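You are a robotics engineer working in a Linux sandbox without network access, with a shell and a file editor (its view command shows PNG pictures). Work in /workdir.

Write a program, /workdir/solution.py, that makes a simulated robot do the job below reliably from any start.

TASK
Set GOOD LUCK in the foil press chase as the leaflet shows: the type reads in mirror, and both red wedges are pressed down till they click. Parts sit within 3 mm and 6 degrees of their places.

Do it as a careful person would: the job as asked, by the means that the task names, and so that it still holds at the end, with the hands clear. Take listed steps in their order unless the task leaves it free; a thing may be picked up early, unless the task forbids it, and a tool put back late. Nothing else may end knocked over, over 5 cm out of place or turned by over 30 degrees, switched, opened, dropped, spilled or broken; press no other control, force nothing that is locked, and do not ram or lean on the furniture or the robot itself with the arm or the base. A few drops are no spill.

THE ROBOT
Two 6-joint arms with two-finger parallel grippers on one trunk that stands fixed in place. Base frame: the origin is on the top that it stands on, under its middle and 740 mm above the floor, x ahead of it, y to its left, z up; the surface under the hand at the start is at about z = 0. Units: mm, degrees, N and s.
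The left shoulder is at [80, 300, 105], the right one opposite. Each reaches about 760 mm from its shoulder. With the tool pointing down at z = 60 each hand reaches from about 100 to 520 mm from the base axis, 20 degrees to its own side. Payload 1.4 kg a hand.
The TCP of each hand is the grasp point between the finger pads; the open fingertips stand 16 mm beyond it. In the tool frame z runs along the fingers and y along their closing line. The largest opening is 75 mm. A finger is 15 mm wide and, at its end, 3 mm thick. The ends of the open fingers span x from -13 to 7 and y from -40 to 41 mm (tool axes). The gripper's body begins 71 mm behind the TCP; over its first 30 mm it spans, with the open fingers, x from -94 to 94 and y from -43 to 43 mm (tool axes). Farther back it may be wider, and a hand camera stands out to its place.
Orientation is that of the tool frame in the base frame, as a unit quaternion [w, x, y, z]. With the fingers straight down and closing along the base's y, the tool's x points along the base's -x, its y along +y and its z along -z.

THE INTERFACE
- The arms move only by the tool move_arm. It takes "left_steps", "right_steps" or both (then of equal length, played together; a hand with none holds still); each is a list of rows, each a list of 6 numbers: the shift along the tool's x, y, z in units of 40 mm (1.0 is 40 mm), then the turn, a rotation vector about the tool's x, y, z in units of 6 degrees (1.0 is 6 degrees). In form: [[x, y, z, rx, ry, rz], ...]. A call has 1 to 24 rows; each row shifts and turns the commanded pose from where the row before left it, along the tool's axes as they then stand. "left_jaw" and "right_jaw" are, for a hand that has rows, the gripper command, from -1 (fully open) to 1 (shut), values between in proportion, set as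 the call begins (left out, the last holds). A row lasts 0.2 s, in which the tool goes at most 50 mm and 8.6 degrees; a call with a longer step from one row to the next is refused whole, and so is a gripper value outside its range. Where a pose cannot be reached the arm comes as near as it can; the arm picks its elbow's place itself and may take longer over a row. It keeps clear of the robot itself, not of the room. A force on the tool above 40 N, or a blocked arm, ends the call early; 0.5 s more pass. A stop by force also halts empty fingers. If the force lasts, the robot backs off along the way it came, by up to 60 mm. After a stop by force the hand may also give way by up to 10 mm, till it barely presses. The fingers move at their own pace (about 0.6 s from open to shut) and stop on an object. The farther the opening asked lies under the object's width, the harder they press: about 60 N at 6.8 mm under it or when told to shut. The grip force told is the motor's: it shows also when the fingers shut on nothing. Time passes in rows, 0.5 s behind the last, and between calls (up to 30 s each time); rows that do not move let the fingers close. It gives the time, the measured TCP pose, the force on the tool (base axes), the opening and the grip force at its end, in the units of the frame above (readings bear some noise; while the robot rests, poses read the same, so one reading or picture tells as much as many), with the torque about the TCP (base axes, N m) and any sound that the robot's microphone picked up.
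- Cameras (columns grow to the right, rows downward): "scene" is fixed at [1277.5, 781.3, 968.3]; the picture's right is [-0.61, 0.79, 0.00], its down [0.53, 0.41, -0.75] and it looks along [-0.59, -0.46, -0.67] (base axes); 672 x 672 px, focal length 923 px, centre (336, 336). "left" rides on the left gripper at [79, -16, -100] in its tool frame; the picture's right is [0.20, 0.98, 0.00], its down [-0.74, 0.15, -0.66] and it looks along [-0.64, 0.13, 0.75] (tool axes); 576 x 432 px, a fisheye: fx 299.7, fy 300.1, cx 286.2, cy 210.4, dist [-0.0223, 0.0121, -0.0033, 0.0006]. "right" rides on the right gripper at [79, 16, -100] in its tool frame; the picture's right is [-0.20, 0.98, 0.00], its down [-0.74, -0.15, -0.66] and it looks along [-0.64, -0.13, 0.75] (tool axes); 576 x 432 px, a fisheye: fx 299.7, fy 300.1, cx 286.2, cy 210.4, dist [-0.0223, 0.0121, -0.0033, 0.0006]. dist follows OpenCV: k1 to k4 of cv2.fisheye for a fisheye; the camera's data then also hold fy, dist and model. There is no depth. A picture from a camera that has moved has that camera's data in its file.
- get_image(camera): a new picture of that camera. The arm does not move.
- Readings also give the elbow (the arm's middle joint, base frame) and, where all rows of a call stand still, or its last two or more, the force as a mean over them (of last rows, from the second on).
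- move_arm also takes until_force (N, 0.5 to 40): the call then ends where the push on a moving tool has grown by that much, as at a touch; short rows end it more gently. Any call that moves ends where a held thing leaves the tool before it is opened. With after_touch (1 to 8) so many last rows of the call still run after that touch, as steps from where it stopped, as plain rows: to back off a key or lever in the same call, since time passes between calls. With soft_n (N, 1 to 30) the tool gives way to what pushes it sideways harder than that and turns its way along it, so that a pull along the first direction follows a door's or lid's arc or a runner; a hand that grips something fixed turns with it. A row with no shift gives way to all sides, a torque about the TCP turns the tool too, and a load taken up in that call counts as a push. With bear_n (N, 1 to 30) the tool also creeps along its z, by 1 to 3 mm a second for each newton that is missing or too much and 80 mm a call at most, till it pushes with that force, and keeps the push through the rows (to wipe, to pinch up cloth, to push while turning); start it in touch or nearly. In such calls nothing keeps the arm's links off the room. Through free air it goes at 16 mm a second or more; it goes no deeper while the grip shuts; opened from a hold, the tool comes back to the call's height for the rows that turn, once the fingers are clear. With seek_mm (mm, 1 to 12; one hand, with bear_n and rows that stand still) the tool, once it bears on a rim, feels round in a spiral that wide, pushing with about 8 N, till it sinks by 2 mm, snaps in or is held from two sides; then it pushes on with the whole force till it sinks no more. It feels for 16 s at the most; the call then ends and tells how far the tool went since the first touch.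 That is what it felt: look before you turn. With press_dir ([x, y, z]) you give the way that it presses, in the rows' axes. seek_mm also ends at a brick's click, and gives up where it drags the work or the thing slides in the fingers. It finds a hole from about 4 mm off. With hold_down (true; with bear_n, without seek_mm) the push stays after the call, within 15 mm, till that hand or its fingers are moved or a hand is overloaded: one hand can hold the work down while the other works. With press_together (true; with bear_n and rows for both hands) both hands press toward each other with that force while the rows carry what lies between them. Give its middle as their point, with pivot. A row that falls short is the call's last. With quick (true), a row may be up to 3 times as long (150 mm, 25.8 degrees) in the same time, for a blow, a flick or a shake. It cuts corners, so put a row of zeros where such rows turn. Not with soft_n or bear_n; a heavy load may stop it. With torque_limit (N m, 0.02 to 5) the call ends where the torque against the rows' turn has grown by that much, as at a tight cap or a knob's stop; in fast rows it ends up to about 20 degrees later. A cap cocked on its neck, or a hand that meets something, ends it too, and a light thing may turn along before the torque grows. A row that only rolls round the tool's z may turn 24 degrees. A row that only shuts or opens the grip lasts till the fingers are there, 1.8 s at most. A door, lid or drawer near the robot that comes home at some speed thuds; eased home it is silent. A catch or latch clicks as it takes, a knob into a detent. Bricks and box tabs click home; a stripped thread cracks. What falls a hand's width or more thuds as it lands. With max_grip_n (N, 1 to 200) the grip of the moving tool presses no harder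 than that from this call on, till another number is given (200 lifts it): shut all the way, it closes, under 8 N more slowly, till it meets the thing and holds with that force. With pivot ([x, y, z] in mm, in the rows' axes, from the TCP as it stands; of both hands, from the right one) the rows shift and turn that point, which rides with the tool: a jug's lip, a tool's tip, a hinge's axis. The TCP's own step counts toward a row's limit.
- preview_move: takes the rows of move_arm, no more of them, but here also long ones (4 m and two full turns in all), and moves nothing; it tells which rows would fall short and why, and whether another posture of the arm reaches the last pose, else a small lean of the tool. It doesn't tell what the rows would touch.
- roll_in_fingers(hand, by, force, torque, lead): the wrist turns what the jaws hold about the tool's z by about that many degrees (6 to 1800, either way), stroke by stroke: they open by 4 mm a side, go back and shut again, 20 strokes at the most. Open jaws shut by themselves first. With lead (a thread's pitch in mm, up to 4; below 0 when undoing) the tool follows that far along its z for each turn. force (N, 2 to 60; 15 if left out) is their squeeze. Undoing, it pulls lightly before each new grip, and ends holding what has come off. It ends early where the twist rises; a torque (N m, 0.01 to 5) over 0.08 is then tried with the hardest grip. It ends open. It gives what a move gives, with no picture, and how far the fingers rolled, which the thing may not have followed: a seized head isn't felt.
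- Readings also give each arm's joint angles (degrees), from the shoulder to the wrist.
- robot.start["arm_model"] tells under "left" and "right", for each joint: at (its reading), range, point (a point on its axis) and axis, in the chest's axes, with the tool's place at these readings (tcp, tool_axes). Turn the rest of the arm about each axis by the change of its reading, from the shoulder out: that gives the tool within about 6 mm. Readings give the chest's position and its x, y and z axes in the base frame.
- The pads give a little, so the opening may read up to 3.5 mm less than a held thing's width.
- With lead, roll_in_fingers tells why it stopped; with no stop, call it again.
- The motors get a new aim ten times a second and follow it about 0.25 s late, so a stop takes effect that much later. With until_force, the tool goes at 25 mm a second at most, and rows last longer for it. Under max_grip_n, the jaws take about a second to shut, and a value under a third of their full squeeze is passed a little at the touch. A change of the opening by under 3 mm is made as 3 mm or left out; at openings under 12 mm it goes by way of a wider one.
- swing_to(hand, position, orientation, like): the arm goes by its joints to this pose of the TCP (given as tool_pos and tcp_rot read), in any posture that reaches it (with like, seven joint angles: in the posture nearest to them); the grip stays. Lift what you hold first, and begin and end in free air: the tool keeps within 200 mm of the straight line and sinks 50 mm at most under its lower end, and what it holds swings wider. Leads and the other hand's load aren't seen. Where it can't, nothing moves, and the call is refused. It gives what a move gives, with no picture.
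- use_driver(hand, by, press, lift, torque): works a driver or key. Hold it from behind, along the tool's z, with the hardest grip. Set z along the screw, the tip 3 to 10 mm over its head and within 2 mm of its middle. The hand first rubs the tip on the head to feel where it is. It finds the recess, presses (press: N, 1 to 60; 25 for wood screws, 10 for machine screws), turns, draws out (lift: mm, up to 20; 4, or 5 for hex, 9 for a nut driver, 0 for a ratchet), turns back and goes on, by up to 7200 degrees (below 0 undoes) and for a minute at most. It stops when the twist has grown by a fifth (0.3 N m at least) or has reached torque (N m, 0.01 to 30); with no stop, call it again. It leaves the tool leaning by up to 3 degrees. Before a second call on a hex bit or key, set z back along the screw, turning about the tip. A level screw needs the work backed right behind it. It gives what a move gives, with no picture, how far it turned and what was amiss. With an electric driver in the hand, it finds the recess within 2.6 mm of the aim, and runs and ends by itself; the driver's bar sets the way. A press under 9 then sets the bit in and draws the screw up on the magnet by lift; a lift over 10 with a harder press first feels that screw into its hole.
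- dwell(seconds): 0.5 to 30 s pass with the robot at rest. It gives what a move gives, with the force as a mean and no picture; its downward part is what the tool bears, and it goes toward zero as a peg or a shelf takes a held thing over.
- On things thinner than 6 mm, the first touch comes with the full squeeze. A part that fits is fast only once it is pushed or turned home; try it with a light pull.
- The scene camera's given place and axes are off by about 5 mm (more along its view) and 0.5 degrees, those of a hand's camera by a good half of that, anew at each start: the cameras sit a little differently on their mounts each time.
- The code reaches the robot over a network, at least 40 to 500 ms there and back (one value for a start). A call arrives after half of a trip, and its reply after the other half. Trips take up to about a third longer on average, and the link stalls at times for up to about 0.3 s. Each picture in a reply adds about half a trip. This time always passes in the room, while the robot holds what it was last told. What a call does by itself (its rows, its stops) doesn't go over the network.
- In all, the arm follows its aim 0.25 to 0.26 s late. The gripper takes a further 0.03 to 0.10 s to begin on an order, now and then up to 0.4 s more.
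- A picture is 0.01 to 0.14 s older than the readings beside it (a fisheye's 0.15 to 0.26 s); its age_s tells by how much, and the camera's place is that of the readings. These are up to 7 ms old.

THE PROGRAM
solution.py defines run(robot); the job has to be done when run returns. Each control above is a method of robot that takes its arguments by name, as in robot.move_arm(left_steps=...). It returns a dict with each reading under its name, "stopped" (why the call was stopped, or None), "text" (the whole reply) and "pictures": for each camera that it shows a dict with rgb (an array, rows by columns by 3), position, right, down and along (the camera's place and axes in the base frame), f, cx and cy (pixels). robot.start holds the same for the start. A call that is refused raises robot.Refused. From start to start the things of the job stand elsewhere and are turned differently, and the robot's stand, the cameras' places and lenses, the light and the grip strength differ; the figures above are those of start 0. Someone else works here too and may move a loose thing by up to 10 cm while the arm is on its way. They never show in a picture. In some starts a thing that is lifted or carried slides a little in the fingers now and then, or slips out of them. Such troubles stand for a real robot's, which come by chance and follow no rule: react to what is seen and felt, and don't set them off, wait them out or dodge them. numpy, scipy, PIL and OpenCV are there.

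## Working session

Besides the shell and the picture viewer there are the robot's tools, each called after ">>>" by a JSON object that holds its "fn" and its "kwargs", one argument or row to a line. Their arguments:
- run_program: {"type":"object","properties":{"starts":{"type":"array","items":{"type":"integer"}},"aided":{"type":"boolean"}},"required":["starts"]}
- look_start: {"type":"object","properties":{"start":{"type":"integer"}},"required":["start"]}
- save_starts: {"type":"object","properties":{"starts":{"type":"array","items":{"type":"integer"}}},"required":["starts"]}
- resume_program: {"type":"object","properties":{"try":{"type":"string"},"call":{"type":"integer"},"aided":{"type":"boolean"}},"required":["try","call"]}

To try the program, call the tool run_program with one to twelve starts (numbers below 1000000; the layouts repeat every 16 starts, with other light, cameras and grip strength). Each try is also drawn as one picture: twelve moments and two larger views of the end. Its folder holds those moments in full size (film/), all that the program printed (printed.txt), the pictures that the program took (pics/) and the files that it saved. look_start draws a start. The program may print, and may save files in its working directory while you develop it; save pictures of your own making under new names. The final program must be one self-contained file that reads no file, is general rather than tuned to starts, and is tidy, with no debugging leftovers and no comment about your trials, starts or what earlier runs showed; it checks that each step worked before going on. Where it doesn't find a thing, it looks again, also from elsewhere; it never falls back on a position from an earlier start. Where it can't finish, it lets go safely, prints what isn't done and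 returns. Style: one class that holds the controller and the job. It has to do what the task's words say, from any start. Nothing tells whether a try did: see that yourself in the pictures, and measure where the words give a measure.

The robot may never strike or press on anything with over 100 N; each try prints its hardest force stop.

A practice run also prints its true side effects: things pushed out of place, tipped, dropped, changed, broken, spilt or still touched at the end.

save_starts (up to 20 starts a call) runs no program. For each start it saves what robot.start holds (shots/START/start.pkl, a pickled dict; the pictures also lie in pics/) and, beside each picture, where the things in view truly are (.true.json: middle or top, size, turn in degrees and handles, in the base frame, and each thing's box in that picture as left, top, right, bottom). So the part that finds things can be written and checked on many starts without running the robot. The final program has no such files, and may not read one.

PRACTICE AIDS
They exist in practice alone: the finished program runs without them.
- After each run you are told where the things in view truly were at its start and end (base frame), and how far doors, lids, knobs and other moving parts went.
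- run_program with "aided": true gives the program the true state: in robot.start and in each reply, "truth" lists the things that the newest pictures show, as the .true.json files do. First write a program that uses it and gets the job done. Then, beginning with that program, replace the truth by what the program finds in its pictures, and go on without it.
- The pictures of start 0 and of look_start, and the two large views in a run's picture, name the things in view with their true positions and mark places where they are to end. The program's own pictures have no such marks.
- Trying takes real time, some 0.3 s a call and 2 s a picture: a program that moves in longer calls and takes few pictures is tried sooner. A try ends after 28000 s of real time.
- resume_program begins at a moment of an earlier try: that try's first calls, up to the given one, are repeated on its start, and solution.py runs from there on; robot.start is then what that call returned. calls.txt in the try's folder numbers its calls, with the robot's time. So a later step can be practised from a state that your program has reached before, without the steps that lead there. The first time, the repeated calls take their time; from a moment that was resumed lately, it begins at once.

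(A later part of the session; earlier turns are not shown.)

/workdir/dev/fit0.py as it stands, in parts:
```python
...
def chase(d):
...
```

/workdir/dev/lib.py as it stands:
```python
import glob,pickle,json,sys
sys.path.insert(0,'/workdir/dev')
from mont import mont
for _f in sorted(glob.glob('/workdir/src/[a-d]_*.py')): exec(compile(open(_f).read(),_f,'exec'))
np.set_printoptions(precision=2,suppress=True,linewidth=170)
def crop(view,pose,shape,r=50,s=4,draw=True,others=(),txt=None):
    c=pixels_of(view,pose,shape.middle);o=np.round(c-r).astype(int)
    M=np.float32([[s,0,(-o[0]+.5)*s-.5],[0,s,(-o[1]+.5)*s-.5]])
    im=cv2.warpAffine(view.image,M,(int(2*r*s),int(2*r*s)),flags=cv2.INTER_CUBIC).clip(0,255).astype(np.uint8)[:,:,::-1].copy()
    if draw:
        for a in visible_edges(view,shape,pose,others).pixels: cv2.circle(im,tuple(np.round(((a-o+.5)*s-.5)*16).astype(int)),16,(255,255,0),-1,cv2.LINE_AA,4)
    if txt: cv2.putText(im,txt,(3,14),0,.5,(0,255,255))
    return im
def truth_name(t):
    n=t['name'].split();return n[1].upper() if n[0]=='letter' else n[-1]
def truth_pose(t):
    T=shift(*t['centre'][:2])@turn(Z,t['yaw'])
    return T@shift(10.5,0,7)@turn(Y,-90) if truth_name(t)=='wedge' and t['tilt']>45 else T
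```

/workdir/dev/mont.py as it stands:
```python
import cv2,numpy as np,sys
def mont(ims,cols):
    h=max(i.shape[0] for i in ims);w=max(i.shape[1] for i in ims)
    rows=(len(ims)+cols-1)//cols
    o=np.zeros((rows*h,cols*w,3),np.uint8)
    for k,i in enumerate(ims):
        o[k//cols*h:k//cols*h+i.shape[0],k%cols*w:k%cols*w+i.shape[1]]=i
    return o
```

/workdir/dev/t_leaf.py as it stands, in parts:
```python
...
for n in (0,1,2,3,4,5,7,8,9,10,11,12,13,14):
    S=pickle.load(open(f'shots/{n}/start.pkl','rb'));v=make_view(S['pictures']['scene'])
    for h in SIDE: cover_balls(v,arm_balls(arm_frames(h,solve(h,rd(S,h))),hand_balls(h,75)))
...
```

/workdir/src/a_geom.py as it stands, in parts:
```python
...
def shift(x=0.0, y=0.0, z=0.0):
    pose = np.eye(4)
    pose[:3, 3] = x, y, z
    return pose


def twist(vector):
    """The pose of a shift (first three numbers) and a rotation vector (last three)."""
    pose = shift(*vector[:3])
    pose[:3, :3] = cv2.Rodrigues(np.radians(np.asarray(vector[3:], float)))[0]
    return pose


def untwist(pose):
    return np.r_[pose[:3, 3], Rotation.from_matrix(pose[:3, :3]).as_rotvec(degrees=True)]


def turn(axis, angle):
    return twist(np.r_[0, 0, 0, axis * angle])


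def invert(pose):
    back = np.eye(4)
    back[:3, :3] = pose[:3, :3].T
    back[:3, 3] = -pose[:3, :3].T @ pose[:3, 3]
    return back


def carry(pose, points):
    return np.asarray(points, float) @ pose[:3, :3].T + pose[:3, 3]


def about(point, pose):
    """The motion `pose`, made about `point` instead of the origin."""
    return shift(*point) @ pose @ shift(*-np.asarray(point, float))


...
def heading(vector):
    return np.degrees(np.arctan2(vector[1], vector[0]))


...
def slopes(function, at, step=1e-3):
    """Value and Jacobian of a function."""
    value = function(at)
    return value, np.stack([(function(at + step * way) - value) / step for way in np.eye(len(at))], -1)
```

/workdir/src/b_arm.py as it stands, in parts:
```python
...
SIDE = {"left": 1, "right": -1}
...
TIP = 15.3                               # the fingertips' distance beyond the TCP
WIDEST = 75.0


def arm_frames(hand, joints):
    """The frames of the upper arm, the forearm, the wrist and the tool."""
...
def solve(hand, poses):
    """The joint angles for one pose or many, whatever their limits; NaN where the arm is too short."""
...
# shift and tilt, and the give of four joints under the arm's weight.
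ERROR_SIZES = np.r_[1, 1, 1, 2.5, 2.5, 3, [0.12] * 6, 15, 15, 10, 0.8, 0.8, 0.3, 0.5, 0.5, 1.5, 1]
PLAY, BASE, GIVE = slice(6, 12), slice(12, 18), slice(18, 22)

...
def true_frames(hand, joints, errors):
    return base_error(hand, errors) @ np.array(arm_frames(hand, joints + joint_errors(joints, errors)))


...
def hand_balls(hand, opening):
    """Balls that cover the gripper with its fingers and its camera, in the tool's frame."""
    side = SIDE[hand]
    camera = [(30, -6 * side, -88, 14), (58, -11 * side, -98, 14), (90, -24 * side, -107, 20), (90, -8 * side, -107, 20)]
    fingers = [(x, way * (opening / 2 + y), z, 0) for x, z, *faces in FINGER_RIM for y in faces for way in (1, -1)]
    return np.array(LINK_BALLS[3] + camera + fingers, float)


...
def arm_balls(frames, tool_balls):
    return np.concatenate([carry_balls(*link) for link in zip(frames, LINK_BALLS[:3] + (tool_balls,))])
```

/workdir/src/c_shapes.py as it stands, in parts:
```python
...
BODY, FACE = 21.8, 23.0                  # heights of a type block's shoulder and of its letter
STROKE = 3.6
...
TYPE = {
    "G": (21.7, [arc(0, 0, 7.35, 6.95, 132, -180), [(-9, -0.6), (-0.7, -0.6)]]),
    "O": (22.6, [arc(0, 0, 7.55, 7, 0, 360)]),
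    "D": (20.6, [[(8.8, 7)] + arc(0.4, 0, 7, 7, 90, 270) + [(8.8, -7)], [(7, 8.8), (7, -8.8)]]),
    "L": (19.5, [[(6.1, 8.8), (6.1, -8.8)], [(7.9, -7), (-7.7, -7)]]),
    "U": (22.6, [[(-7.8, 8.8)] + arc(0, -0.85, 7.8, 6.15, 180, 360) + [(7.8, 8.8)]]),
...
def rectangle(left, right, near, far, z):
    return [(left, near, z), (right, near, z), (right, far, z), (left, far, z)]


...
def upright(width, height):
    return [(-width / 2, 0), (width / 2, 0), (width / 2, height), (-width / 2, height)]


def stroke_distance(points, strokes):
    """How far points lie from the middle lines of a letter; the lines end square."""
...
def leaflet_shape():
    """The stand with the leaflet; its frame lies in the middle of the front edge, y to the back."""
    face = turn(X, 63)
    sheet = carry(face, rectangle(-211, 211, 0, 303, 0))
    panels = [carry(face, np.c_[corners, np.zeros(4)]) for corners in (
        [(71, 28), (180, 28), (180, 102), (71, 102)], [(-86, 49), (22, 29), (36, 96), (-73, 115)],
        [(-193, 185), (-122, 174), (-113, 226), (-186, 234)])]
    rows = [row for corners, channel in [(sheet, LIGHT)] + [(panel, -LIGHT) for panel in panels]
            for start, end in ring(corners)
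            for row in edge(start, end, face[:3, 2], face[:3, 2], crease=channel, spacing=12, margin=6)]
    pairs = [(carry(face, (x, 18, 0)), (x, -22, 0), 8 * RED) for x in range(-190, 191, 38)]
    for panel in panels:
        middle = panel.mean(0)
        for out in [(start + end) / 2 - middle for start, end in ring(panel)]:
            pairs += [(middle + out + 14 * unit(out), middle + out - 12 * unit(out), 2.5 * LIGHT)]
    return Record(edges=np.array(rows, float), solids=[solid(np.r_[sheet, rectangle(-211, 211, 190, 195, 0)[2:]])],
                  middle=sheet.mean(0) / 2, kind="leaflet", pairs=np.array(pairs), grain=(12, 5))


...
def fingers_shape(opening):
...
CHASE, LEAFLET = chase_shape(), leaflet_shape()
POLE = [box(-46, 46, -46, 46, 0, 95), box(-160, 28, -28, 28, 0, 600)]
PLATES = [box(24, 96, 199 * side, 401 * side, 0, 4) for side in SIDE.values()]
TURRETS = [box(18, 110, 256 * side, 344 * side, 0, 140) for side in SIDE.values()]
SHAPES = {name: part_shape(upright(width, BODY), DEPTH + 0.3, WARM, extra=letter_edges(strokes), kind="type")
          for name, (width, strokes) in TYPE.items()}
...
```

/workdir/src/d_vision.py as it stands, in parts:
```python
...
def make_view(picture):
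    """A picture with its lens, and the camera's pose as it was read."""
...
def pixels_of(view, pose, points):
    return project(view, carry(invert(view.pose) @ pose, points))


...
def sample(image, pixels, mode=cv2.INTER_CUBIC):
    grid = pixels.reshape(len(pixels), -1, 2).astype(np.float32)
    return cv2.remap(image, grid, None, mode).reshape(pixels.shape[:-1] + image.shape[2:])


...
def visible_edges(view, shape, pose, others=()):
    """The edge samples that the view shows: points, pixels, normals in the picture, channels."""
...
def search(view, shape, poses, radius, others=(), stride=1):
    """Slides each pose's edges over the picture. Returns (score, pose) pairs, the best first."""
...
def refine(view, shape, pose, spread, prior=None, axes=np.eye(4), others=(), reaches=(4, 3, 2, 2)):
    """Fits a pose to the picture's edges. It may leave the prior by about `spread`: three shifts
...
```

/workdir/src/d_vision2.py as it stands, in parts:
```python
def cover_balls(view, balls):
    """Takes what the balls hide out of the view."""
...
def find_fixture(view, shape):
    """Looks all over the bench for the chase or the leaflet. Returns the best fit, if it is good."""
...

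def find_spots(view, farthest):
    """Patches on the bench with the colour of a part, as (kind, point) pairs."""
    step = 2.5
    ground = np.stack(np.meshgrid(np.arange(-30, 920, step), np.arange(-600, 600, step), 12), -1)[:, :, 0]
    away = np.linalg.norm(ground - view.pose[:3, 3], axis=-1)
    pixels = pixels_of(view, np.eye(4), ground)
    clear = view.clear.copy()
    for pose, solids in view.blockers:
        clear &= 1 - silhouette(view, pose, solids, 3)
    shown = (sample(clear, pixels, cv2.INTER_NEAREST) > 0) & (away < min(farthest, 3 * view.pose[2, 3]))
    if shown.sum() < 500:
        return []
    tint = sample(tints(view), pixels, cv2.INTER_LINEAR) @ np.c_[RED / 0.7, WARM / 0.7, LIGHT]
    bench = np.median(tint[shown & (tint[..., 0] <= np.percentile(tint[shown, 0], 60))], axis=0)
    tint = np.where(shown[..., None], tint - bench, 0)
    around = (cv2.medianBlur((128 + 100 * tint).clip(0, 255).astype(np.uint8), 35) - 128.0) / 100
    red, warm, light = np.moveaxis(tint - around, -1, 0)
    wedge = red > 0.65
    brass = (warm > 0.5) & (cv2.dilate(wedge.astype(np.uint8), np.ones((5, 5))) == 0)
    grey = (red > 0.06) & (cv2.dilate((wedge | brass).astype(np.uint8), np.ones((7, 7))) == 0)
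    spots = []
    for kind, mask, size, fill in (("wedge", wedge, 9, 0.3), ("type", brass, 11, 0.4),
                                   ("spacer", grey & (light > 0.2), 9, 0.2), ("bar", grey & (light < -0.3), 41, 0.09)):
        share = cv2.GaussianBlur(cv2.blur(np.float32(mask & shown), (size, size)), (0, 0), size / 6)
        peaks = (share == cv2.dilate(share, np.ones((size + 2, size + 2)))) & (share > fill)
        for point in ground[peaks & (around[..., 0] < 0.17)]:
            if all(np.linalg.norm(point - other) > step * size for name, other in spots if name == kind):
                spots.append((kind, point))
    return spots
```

View /workdir/dev/m0.png

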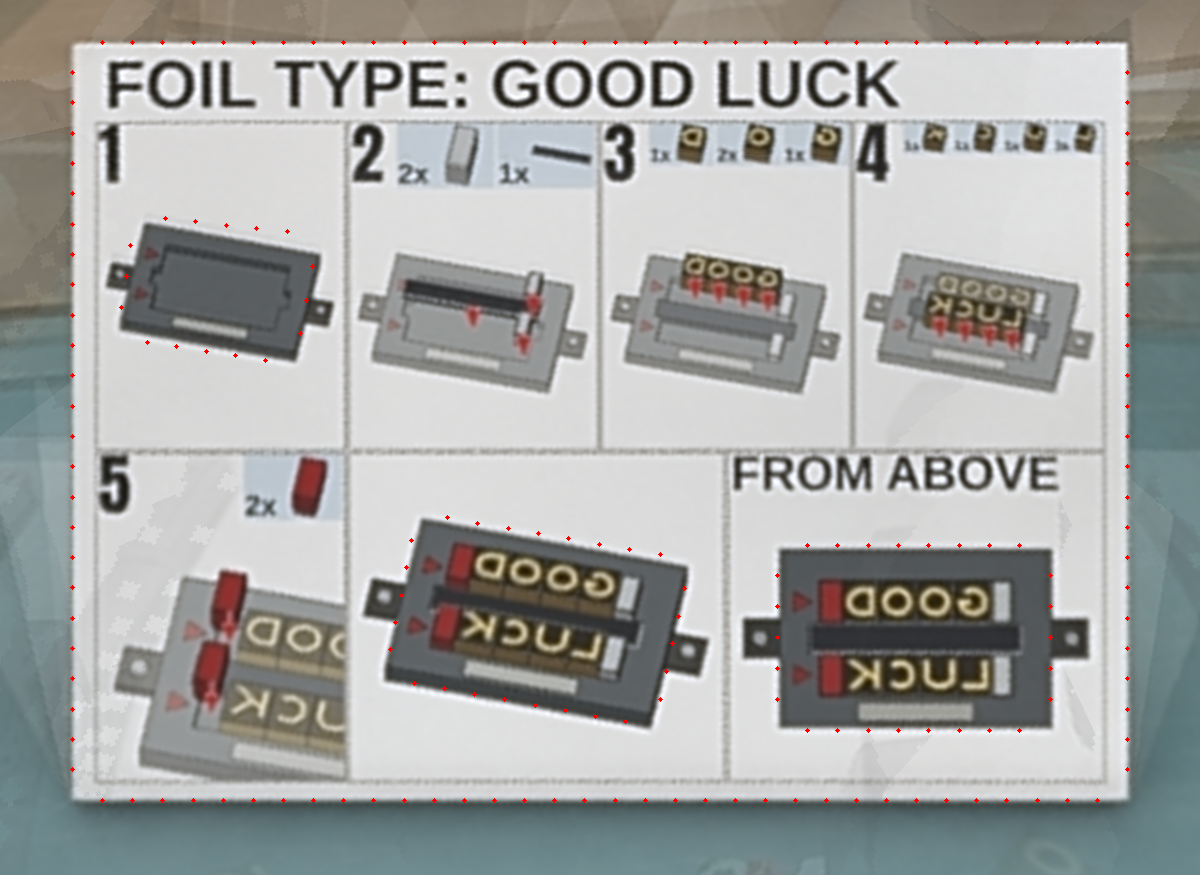

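```bash
cd /workdir && python - <<'EOF'
s=open('src/c_shapes.py').read()
s=s.replace("face = turn(X, 63)","face = turn(X, 60)").replace("rectangle(-211, 211, 0, 303, 0)","rectangle(-210, 210, 0, 301.5, 0)").replace("rectangle(-211, 211, 190, 195, 0)","rectangle(-210, 210, 0, 195, 0)")
s=s.replace('''[(71, 28), (180, 28), (180, 102), (71, 102)], [(-86, 49), (22, 29), (36, 96), (-73, 115)],
        [(-193, 185), (-122, 174), (-113, 226), (-186, 234)])]''','''[(72, 29), (180, 29), (180, 100), (72, 100)], [(-85.5, 48), (20.5, 28.5), (35, 93.5), (-71, 112)],
        [(-191, 187), (-121, 175), (-111.5, 218), (-181, 230)])]''')
s=s.rstrip('\n')+'''


def letter_pattern(strokes):
    across, down = np.meshgrid(np.arange(-13, 14) * GRAIN, np.arange(-14, 15) * GRAIN)
    ink = (STROKE / 2 - stroke_distance(np.c_[across.ravel(), down.ravel()], strokes)) / GRAIN + 0.5
    return cv2.GaussianBlur(np.float32(ink.clip(0, 1).reshape(across.shape)), (0, 0), 0.7)


GRAIN = 0.8                              # mm to a pixel of the letters' patterns
PATTERNS = {name: letter_pattern(strokes) for name, (_, strokes) in TYPE.items()}
# The ways in which a part can lie; the first is upright.
FACES = [np.eye(4), turn(Y, 90), turn(Y, -90), turn(X, 90), turn(X, -90), turn(X, 180)]


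def lying(shape, face, place):
    """The pose of a thing that lies on the bench on this face, at this x, y and heading."""
    if shape.kind in ("chase", "leaflet"):
        return shift(*place[:2]) @ turn(Z, place[2])
    height = np.abs(FACES[face][2, :3]) @ shape.size / 2
    return shift(*place[:2], height) @ turn(Z, place[2]) @ FACES[face] @ shift(*-shape.middle)


def place_of(shape, pose):
    """The face, and the x, y and heading, that come nearest to a pose."""
    face = int(np.argmax([pose[2, :3] @ turned[2, :3] for turned in FACES]))
    spot = pose[:3, 3] if shape.kind in ("chase", "leaflet") else carry(pose, shape.middle)
    return face, np.r_[spot[:2], heading((pose @ FACES[face].T)[:, 0])]


'''
open('src/c_shapes.py','w').write(s)
s=open('src/b_arm.py').read()
s=s.replace('''ERROR_SIZES = np.r_[1, 1, 1, 2.5, 2.5, 3, [0.12] * 6, 15, 15, 10, 0.8, 0.8, 0.3, 0.5, 0.5, 1.5, 1]
''','''ERROR_MEANS = np.r_[[0] * 18, 0.2, 0.1, 1.6, -0.7]
ERROR_SIZES = np.r_[1, 1, 1, 2.5, 2.5, 3, [0.12] * 6, 20, 20, 20, 0.8, 0.8, 0.3, 0.4, 0.4, 0.7, 0.5]
''').replace('WIDEST = 75.0\n','''WIDEST = 75.0
MOUNT = {"left": twist([78.8, -16.45, -99.95, -34.3, -27.97, 74.73]),
         "right": twist([78.8, 16.45, -99.95, -29.5, -36.3, 96.82])}
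''')
open('src/b_arm.py','w').write(s)
s=open('src/d_vision2.py').read()
s+='''def match_letters(view, pose, slack):
    """Compares the face of a block at about this pose with every letter: (score, name, pose), the best first."""
    half = np.array(PATTERNS["O"].shape[::-1]) // 2 + round(slack / GRAIN)
    points = np.stack(np.meshgrid(*[np.arange(-n, n + 1) * GRAIN for n in half], FACE), -1)[:, :, 0]
    patch = sample(view.image, pixels_of(view, pose, points), cv2.INTER_LINEAR)[..., :2].mean(-1)
    found = []
    for name, pattern in PATTERNS.items():
        _, score, _, spot = cv2.minMaxLoc(cv2.matchTemplate(patch, pattern, cv2.TM_CCOEFF_NORMED))
        found.append((score, name, pose @ shift(*(np.array(spot) - round(slack / GRAIN)) * GRAIN)))
    return sorted(found, key=lambda hit: -hit[0])


def pixel_size(view, point):
    return np.linalg.norm(point - view.pose[:3, 3]) / view.focal[0]


def best_fit(view, shape, poses, slack, spread, others, prior=None, tries=3):
    """Searches within `slack` mm of the poses, and fits the most promising ones. None if none fits."""
    radius = int(np.clip(slack / pixel_size(view, carry(poses[0], shape.middle)), 2, 70))
    fits = []
    for _, pose in search(view, shape, poses, radius, others, stride=1 + (radius > 14))[:tries]:
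        fit = refine(view, shape, pose, spread, prior, others=others,
                     reaches=(7, 5, 3, 2, 2) if radius > 30 else (3, 2, 2))
        if fit:
            fit.score = max([score for score, _ in search(view, shape, [fit.pose], 0, others)], default=0)
            fits.append(fit)
    fit = max(fits, key=lambda fit: fit.score + fit.quality, default=None)
    return fit if fit and fit.quality > 0.5 and fit.score > 0.45 else None


def reads_as(view, name, pose):
    """Whether the block at this pose bears this letter, this way up."""
    turned = [match_letters(view, pose @ turn(Z, angle), 1.6) for angle in ((0,) if name == "O" else (0, 90, 180, 270))]
    score, best, _ = turned[0][0]
    return best == name and score > 0.6 and score >= max(hits[0][0] for hits in turned)


def recognise(view, kind, point, spread, others):
    """Finds out what lies at a spot. Returns its name and its fit, or None."""
    if kind != "type":
        shape = SHAPES[kind]
        ways = {"bar": [(0, 180, 4), (3, 180, 4)], "spacer": [(0, 180, 12), (1, 180, 12), (3, 180, 12)],
                "wedge": [(0, 180, 12), (1, 360, 12), (3, 360, 12), (5, 180, 12)]}[kind]
        poses = [lying(shape, face, np.r_[point[:2], yaw]) for face, span, step in ways for yaw in range(0, span, step)]
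        fit = best_fit(view, shape, poses, 28 if kind == "bar" else 12, spread, others, tries=6)
        return fit and (kind, fit)
    hits = sorted((match_letters(view, shift(*point[:2]) @ turn(Z, yaw), 9)[0] for yaw in range(0, 360, 10)),
                  key=lambda hit: -hit[0])
    for name in dict.fromkeys(name for score, name, _ in hits[:6] if score > 0.5):
        pose = next(pose for _, other, pose in hits if other == name)
        poses = [pose @ turn(Z, yaw) for yaw in (range(0, 180, 6) if name == "O" else range(-12, 13, 6))]
        fit = best_fit(view, SHAPES[name], poses, 2.5, spread, others, tries=6 if name == "O" else 2)
        if fit and reads_as(view, name, fit.pose):
            return name, fit
    return None


'''
open('src/d_vision2.py','w').write(s)
EOF
cat > src/e_state.py <<'EOF'
class TypeSetter:
    """Keeps a map of the bench, works the arms and sets the type."""

    def __init__(self, robot):
        self.robot, self.reply = robot, robot.start
        self.command = {hand: self.reading(hand) for hand in SIDE}
        self.joints = {hand: solve(hand, self.command[hand]) for hand in SIDE}
        self.pictured = dict(self.joints)
        self.mount = dict(MOUNT)
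        self.jaw = {hand: self.reply[hand + "_opening"] for hand in SIDE}
        self.held = {hand: None for hand in SIDE}
        self.chase = self.leaflet = None
        self.parts, self.views, self.sounds = [], {}, []
        self.random = np.random.default_rng(0)
        # One Kalman filter holds the errors of the arms and of the scene camera, and the things' places.
        self.state, self.covariance = np.zeros(0), np.zeros((0, 0))
        self.slots = {hand: self.add_states(ERROR_MEANS, ERROR_SIZES) for hand in SIDE}
        self.slots["scene"] = self.add_states(np.zeros(6), [5, 5, 12, 0.5, 0.5, 0.5])
        for hand in SIDE:
            self.learn(lambda errors: true_frames(hand, self.joints[hand], errors)[3, :3, 3], self.slots[hand],
                       self.command[hand][:3, 3], 5 ** 2 * np.eye(3))

    # ------------------------------------------------------------ the map

    def add_states(self, values, sizes):
        slots = len(self.state) + np.arange(len(values))
        self.state = np.r_[self.state, values]
        self.covariance = np.pad(self.covariance, (0, len(values)))
        self.covariance[slots, slots] = np.square(sizes)
        return slots

    def learn(self, predict, slots, measured, noise, limit=np.inf):
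        """Takes in a measurement, unless it surprises by more than the limit."""
        state, across = self.state, self.covariance[:, slots]
        for _ in range(3):
            value, jacobian = slopes(predict, state[slots])
            news = measured - value + jacobian @ (state - self.state)[slots]
            weight = np.linalg.inv(jacobian @ across[slots] @ jacobian.T + noise)
            state = self.state + across @ jacobian.T @ weight @ news
        if news @ weight @ news > limit:
            return False
        self.state = state
        self.covariance = self.covariance - across @ jacobian.T @ weight @ jacobian @ across.T
        return True

    def loosen(self, hand):
        """The joints' play is known the less, the farther they have turned since the last picture."""
        slots = self.slots[hand][PLAY]
        kept = np.exp(-np.abs(self.joints[hand] - self.pictured[hand]) / 6 - 0.03)
        self.state[slots] *= kept
        self.covariance[slots] *= kept[:, None]
        self.covariance[:, slots] *= kept
        self.covariance[slots, slots] += (1 - kept ** 2) * ERROR_SIZES[PLAY] ** 2
        self.pictured[hand] = self.joints[hand]

    def errors(self, hand):
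        return self.state[self.slots[hand]]

    def reading(self, hand):
        w, x, y, z = self.reply[hand + "_tcp_rot"]
        pose = shift(*self.reply[hand + "_tool_pos"])
        pose[:3, :3] = Rotation.from_quat([x, y, z, w]).as_matrix()
        return pose

    def tool(self, hand):
        """Where the tool truly is."""
        return true_frames(hand, self.joints[hand], self.errors(hand))[3]

    def new_thing(self, name, shape, pose):
        thing = Record(name=name, shape=shape, slots=self.add_states(np.zeros(3), np.zeros(3)), seen=None, seat=None)
        self.lay(thing, pose)
        return thing

    def lay(self, thing, pose, doubt=100.0):
        """Notes that a thing lies on the bench at about this pose."""
        thing.where = "bench"
        thing.face, self.state[thing.slots] = place_of(thing.shape, pose)
        self.covariance[thing.slots] = self.covariance[:, thing.slots] = 0
        self.covariance[thing.slots, thing.slots] = doubt ** 2

    def pose_of(self, thing):
        if thing.where == "bench":
            return lying(thing.shape, thing.face, self.state[thing.slots])
        return (self.pose_of(self.chase) if thing.where == "chase" else self.tool(thing.where)) @ thing.local

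    def middle_of(self, thing):
        return carry(self.pose_of(thing), thing.shape.middle)

    # ------------------------------------------------------------ looking

    def camera_pose(self, view, errors):
        if view.camera == "scene":
            return view.read @ twist(errors)
        return true_frames(view.camera, view.joints, errors)[3] @ self.mount[view.camera]

    def take_view(self, camera, picture=None):
        view = self.views[camera] = make_view(picture or self.robot.get_image(camera=camera)["pictures"][camera])
        view.camera, view.read = camera, view.pose
        if camera in SIDE:
            view.joints = self.joints[camera] = solve(camera, view.read @ invert(MOUNT[camera]))
            view.fingers = fingers_shape(self.reply[camera + "_opening"])
            self.loosen(camera)
        self.aim(view)
        for hand in SIDE:
            if hand != camera:
                frames = true_frames(hand, self.joints[hand], self.errors(hand))
                cover_balls(view, arm_balls(frames, hand_balls(hand, self.jaw[hand])))
        return view

    def aim(self, view):
        """Gives a view the camera's pose as it is now known, and what stands in its way."""
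        view.pose = self.camera_pose(view, self.state[self.slots[view.camera]])
        view.blockers = [(np.eye(4), POLE[:1] + TURRETS)]
        if view.camera in SIDE:
            view.blockers.append((view.pose @ invert(self.mount[view.camera]), view.fingers.solids))

    def neighbours(self, thing, point):
        things = self.parts + [self.chase, self.leaflet]
        return [(self.pose_of(other), other.shape.solids) for other in things if other and other is not thing
                and (other.shape.kind == "leaflet" or np.linalg.norm((self.middle_of(other) - point)[:2]) < 200)]

    def find_fingers(self, view):
        """Finds how the camera sits on the gripper, from the outline of the fingers."""
        hand = view.camera
        tool = view.pose @ invert(MOUNT[hand])
        poses = [shift(*depth * view.pose[:3, 2]) @ tool for depth in range(-9, 10, 3)]
        fit = best_fit(view, view.fingers, poses, 9, (3, 3, 4, 0.25, 0.25, 0.25), (), tool)
        if fit and fit.quality > 0.7:
            self.mount[hand] = invert(fit.pose) @ view.pose
            self.aim(view)
        return self.mount[hand] is not MOUNT[hand]

    def note(self, view, thing, fit, limit=np.inf):
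        """Learns from where a view shows a thing on the bench."""
        seen_from, middle = view.pose, carry(fit.pose, thing.shape.middle)
        sight = np.r_[middle - view.pose[:3, 3], 0, 0, 0]
        range_error, sizes = {"chase": (0.001, [0.1] * 3 + [0.08] * 3), "leaflet": (0.01, [2] * 3 + [0.7] * 3),
                              "bar": (0.03, [0.7] * 3 + [3, 3, 0.5])}.get(thing.shape.kind, (0.015, [0.4] * 3 + [3, 3, 1]))
        noise = fit.covariance + np.diag(np.square(sizes)) + range_error ** 2 * np.outer(sight, sight)

        def miss(values):
            pose = seen_from @ invert(self.camera_pose(view, values[:-3])) @ lying(thing.shape, thing.face, values[-3:])
            return untwist(about(-middle, pose @ invert(fit.pose)))

        taken = self.learn(miss, np.r_[self.slots[view.camera], thing.slots], np.zeros(6), noise, limit)
        self.aim(view)
        return taken

    def doubt(self, view, thing):
        """How far a thing may show from where it is expected: three shifts and three turns."""
        slots = np.r_[self.slots[view.camera], thing.slots]
        middle, back = self.middle_of(thing), invert(self.pose_of(thing))

        def miss(values):
            pose = view.pose @ invert(self.camera_pose(view, values[:-3])) @ lying(thing.shape, thing.face, values[-3:])
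            return untwist(about(-middle, pose @ back))

        jacobian = slopes(miss, self.state[slots])[1]
        return np.sqrt(np.diag(jacobian @ self.covariance[np.ix_(slots, slots)] @ jacobian.T))

    def track(self, view, thing):
        """Looks for a thing where it was. A part that is plainly gone is struck off the map."""
        pose, shape, middle = self.pose_of(thing), thing.shape, self.middle_of(thing)
        others = self.neighbours(thing, middle)
        edges = visible_edges(view, shape, pose, others)
        is_part = shape.kind not in ("chase", "leaflet")
        if edges.share < (0.6 if is_part else 0.25) or (is_part and not in_range(view, middle)):
            return
        doubt = self.doubt(view, thing)
        turns = np.arange(-1, 1.01, 0.25) * 2.5 * doubt[5] if doubt[5] > 1 else [0]
        poses = [about(middle, turn(Z, angle)) @ pose for angle in turns]
        fit = thing.name != "block" and best_fit(view, shape, poses, 3 * doubt[:3].max() + 3,
                                                 2 * doubt + [2, 2, 2, 0.5, 0.5, 3], others, pose)
        if fit and (shape.kind != "type" or edges.share < 0.9 or reads_as(view, thing.name, fit.pose)):
            thing.seen = view
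            if not self.note(view, thing, fit, 30 if is_part else 80) and is_part:
                self.lay(thing, fit.pose)
                self.note(view, thing, fit)
        elif is_part and edges.share > 0.9:
            self.parts = [part for part in self.parts if part is not thing]

    def discover(self, view):
        """Adds the parts that a view shows and the map lacks."""
        covers = [(self.pose_of(thing), thing.shape.solids) for thing in [self.chase, self.leaflet] + self.parts
                  if thing and (thing.where != "bench" or thing.seen is view or thing.shape.kind in ("chase", "leaflet"))]
        for kind, point in find_spots(view, covers + [(np.eye(4), PLATES)]):
            near = [part for part in self.parts if part.where == "bench" and part.shape.kind == kind
                    and np.linalg.norm(self.middle_of(part) - point) < (75 if kind == "bar" else 20)]
            if any(part.seen is view for part in near):
                continue
            others = self.neighbours(near[0] if near else None, point)
            found = recognise(view, kind, point, (10, 10, 5, 1, 1, 10), others)
            if found and found[1].share > 0.8:
                name, fit = found
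                self.parts = [part for part in self.parts if all(part is not old for old in near)]
                self.parts.append(self.new_thing(name, SHAPES[name], fit.pose))
                self.parts[-1].seen = view
                self.note(view, self.parts[-1], fit)
            elif kind in ("type", "wedge") and not near:
                self.parts.append(self.new_thing("block", SHAPES["block"], shift(*point[:2])))
                self.lay(self.parts[-1], shift(*point[:2]), 5)

    def look(self, hand, thorough=True):
        """Takes a picture with a hand's camera and brings the map up to date."""
        view = self.take_view(hand)
        if self.held[hand]:
            self.find_held(view)
        self.track(view, self.chase)
        if thorough:
            self.track(view, self.leaflet)
            for part in sorted(self.parts, key=lambda part: np.linalg.norm(self.middle_of(part) - view.pose[:3, 3])):
                if part.where == "bench":
                    self.track(view, part)
            self.discover(view)
        return view

EOF
python - <<'EOF'
s=open('/workdir/src/d_vision2.py').read()
s=s.replace('''def find_spots(view, farthest):
    """Patches on the bench with the colour of a part, as (kind, point) pairs."""''','''def in_range(view, points):
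    """Whether parts at these points would be near enough, and seen steeply enough, to be told."""
    return np.linalg.norm(points - view.pose[:3, 3], axis=-1) < min(380, 2.3 * (view.pose[2, 3] - 12))


def find_spots(view, covers):
    """Patches on the bench with the colour of a part, as (kind, point) pairs."""''')
s=s.replace('''    ground = np.stack(np.meshgrid(np.arange(-30, 920, step), np.arange(-600, 600, step), 12), -1)[:, :, 0]
    away = np.linalg.norm(ground - view.pose[:3, 3], axis=-1)
''','''    ground = np.stack(np.meshgrid(*(view.pose[:2, 3:] + np.arange(-380, 380, step)), 12), -1)[:, :, 0]
''')
s=s.replace("for pose, solids in view.blockers:\n        clear","for pose, solids in view.blockers + covers:\n        clear")
s=s.replace("(away < min(farthest, 3 * view.pose[2, 3]))","(np.linalg.norm(ground - view.pose[:3, 3], axis=-1) < 460)")
s=s.replace("ground[peaks & (around[..., 0] < 0.17)]","ground[peaks & (around[..., 0] < 0.12) & in_range(view, ground)]")
open('/workdir/src/d_vision2.py','w').write(s)
EOF
cat > dev/t_look.py <<'EOF'
from lib import *
import time
exec(open('src/e_state.py').read())
D=pickle.load(open(f'runs/{sys.argv[1]}_start12/log.pkl','rb'));L=D['log']
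class Fake:
    start=D['start']
    def get_image(s,camera): return dict(pictures={camera:s.l['pic']})
r=Fake();J=TypeSetter(r)
v=J.take_view('scene',r.start['pictures']['scene'])
for n,S in (('chase',CHASE),('leaflet',LEAFLET)):
    f=find_fixture(v,S);t=J.new_thing(n,S,f.pose);setattr(J,n,t);J.note(v,t,f);print(n,J.state[t.slots])
for h in SIDE:
    v=J.take_view(h,r.start['pictures'][h]);print(J.find_fingers(v),untwist(invert(MOUNT[h])@J.mount[h]))
ims=[]
for i,l in enumerate(L):
    if l['cam']=='scene': continue
    r.l=l;J.reply=l['read']
    for h in SIDE: J.joints[h]=solve(h,J.reading(h))
    old=list(J.parts);t0=time.time();v=J.look(l['cam'])
    print(i,l['cam'],round(time.time()-t0,1),'C' if J.chase.seen is v else '-','L' if J.leaflet.seen is v else '-','seen',[p.name for p in J.parts if p.seen is v and any(p is o for o in old)],'new',[(p.name,p.face) for p in J.parts if not any(p is o for o in old)],'gone',[p.name for p in old if not any(p is o for o in J.parts)])
    im=v.image.astype(np.uint8)[...,::-1].copy()
    for t in J.parts+[J.chase,J.leaflet]:
        for a in visible_edges(v,t.shape,J.pose_of(t)).pixels: cv2.circle(im,a.astype(int),1,(255,255,0) if t.seen is v else (0,0,255),-1)
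    cv2.putText(im,str(i),(3,20),0,.7,(0,255,255));ims.append(im)
pickle.dump(ims,open('dev/ims.pkl','wb'))
for p in J.parts:
    t=min(l['truth'],key=lambda t:np.linalg.norm(J.middle_of(p)-t['centre']));print(p.name,p.face,J.state[p.slots],t['name'],J.state[p.slots]-np.r_[t['centre'][:2],t['yaw']])
print(J.state[J.chase.slots],J.state[J.leaflet.slots],J.errors('left'),J.errors('right'))
EOF
python dev/t_look.py 007
```

```text
chase [277.57  -7.07 -89.71]
leaflet [451.47 -14.09 -82.54]
True [ 0.79 -1.69 -1.78  0.02  0.08 -0.11]
True [0.34 3.39 4.72 0.19 0.06 0.05]
0 left 2.1 C - seen [] new [('block', 0), ('G', 0), ('C', 0), ('bar', 0)] gone []
1 left 1.0 - - seen ['G', 'C', 'bar'] new [('E', 0), ('block', 0), ('spacer', 0)] gone []
2 left 0.4 C - seen ['bar'] new [('G', 0)] gone ['G']
3 left 0.3 - - seen ['C'] new [] gone []
4 left 1.7 - - seen ['C', 'G'] new [('O', 0), ('K', 0)] gone ['block']
5 left 0.3 - - seen ['C', 'bar', 'E', 'spacer'] new [] gone []
6 left 0.3 C - seen ['C', 'G', 'K'] new [] gone []
7 left 0.5 C - seen ['bar', 'E', 'spacer', 'O'] new [] gone []
8 left 1.5 C - seen ['C', 'E', 'G'] new [('bar', 3)] gone ['bar']
9 left 0.2 - - seen ['G', 'O', 'K'] new [] gone []
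10 left 0.4 - - seen ['E', 'K'] new [] gone []
11 left 0.3 - - seen ['C', 'K'] new [] gone []
12 left 1.4 C - seen ['C', 'E', 'spacer'] new [('wedge', 1), ('U', 0)] gone []
13 left 0.6 C - seen ['E', 'spacer', 'O'] new [] gone ['bar']
14 left 0.2 - - seen ['C', 'E', 'spacer', 'G'] new [] gone []
15 left 0.4 - L seen ['C', 'spacer', 'G', 'U'] new [] gone []
16 left 0.4 C - seen ['E', 'spacer', 'O', 'wedge'] new [] gone []
17 left 1.4 - - seen ['C', 'E', 'spacer'] new [] gone []
18 left 0.7 - - seen ['K'] new [('bar', 0)] gone ['O']
19 left 0.6 - - seen ['K'] new [('O', 0)] gone []
20 left 0.3 C - seen ['E', 'spacer', 'U', 'O'] new [] gone []
21 left 0.4 C - seen ['spacer', 'U', 'bar'] new [] gone []
22 left 0.7 C - seen ['E', 'U', 'bar'] new [('spacer', 0)] gone ['spacer']
23 left 0.3 C - seen ['wedge', 'U'] new [] gone []
24 right 0.7 C - seen ['wedge'] new [('block', 0), ('D', 0)] gone ['block']
25 right 1.0 - - seen ['bar', 'D'] new [('wedge', 1), ('O', 0), ('T', 0), ('L', 0), ('spacer', 0)] gone ['block']
26 right 0.7 C - seen ['wedge', 'U', 'D'] new [] gone []
27 right 0.4 - - seen ['wedge', 'T', 'L', 'spacer'] new [] gone []
28 right 0.4 C - seen ['D', 'O', 'T', 'L', 'spacer'] new [] gone []
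29 right 0.4 - - seen ['wedge', 'U', 'D', 'wedge', 'T', 'L', 'spacer'] new [] gone []
30 right 0.6 - - seen ['T', 'L', 'spacer'] new [] gone []
31 right 0.5 C - seen ['U', 'D', 'T', 'L', 'spacer'] new [] gone []
32 right 0.4 - - seen ['wedge', 'O', 'T', 'L', 'spacer'] new [] gone []
33 right 0.8 - - seen ['wedge', 'O', 'T', 'L', 'spacer'] new [('spacer', 0), ('spacer', 0)] gone []
34 right 0.4 C - seen ['U', 'wedge', 'O', 'T'] new [] gone []
35 right 0.4 - - seen ['wedge', 'T', 'L', 'spacer'] new [] gone []
36 right 0.2 - - seen ['O', 'L', 'spacer'] new [] gone []
37 right 0.3 - - seen ['wedge', 'wedge', 'O', 'T'] new [] gone []
38 right 0.7 - - seen ['wedge', 'O', 'T', 'spacer'] new [('spacer', 3)] gone ['spacer', 'spacer']
39 right 0.6 - - seen ['D', 'wedge', 'O', 'T', 'L', 'spacer'] new [('spacer', 3)] gone []
40 right 0.4 C - seen ['wedge', 'U', 'wedge', 'O', 'T'] new [] gone []
41 right 0.6 - - seen ['wedge', 'T', 'L', 'spacer'] new [] gone []
42 right 0.5 - - seen ['wedge', 'D', 'L', 'spacer'] new [] gone []
43 right 0.5 - - seen ['wedge', 'D'] new [] gone []
44 right 0.4 C - seen ['E', 'wedge', 'bar'] new [] gone []
C 0 [136.85 195.42 -12.17] letter c type block [-2.15 -2.58 -0.17]
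E 0 [247.93 158.27 -89.7 ] letter e type block [-2.07 -1.73  0.3 ]
G 0 [ 72.39 154.3   86.75] letter g type block [-1.61 -2.7   0.75]
K 0 [ 220.89  325.55 -168.4 ] letter k type block [-2.11 -2.45  0.6 ]
wedge 1 [ 376.46 -103.3   -64.13] locking wedge [  -1.54   -1.3  -180.13]
U 0 [ 394.25   -2.31 -160.39] letter u type block [-1.75 -1.31  0.61]
bar 0 [191.39 106.64  90.69] line spacing bar [ -2.61  -1.36 179.69]
O 0 [378.   274.59 -63.13] letter o type block [-2.   -1.41 -0.13]
spacer 0 [303.28 141.12  37.87] end spacer [-1.72 -1.88  4.87]
D 0 [ 224.47 -139.76   37.9 ] letter d type block [-1.53 -1.76 -0.1 ]
wedge 1 [ 351.23 -194.25   -9.24] locking wedge [  -0.77   -1.25 -180.24]
O 0 [ 335.99 -299.43   -4.35] letter o type block [  -0.01   -2.43 -179.35]
T 0 [ 309.42 -221.6   -93.75] letter t type block [-0.58 -1.6   0.25]
L 0 [ 224.61 -212.18  -43.95] letter l type block [-1.39 -2.18  0.05]
spacer 0 [ 257.03 -255.7   103.2 ] end spacer [-0.97 -1.7   0.2 ]
spacer 3 [ 547.11 -220.7    12.05] leaflet [ -46.89 -117.7    94.05]
spacer 3 [ 548.66 -260.17 -176.48] leaflet [ -45.34 -157.17  -94.48]
[283.25  -1.46 -89.82] [457.64 -10.55 -82.35] [ 0.4   0.44  0.09  3.28  1.95  3.9  -0.11  0.05  0.06 -0.03  0.11  0.23 14.24 -0.43 -5.19 -0.31 -1.42 -0.04  0.33  0.26  1.49 -1.13] [ 0.57  0.79 -0.06 -0.42  1.15  2.84  0.13  0.05  0.03 -0.07  0.11 -0.28 -1.18 -4.47  2.64 -0.02 -0.65  0.05  0.16 -0.04  1.65 -1.39]
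```

```bash
cd /workdir && cat > dev/show.py <<'EOF'
from lib import *
ims=pickle.load(open('dev/ims.pkl','rb'));cv2.imwrite('dev/m0.png',mont([ims[int(i)] for i in sys.argv[1:]],3))
EOF
python dev/show.py 8 18 22 33 38 23
```

```text
(no output)
```

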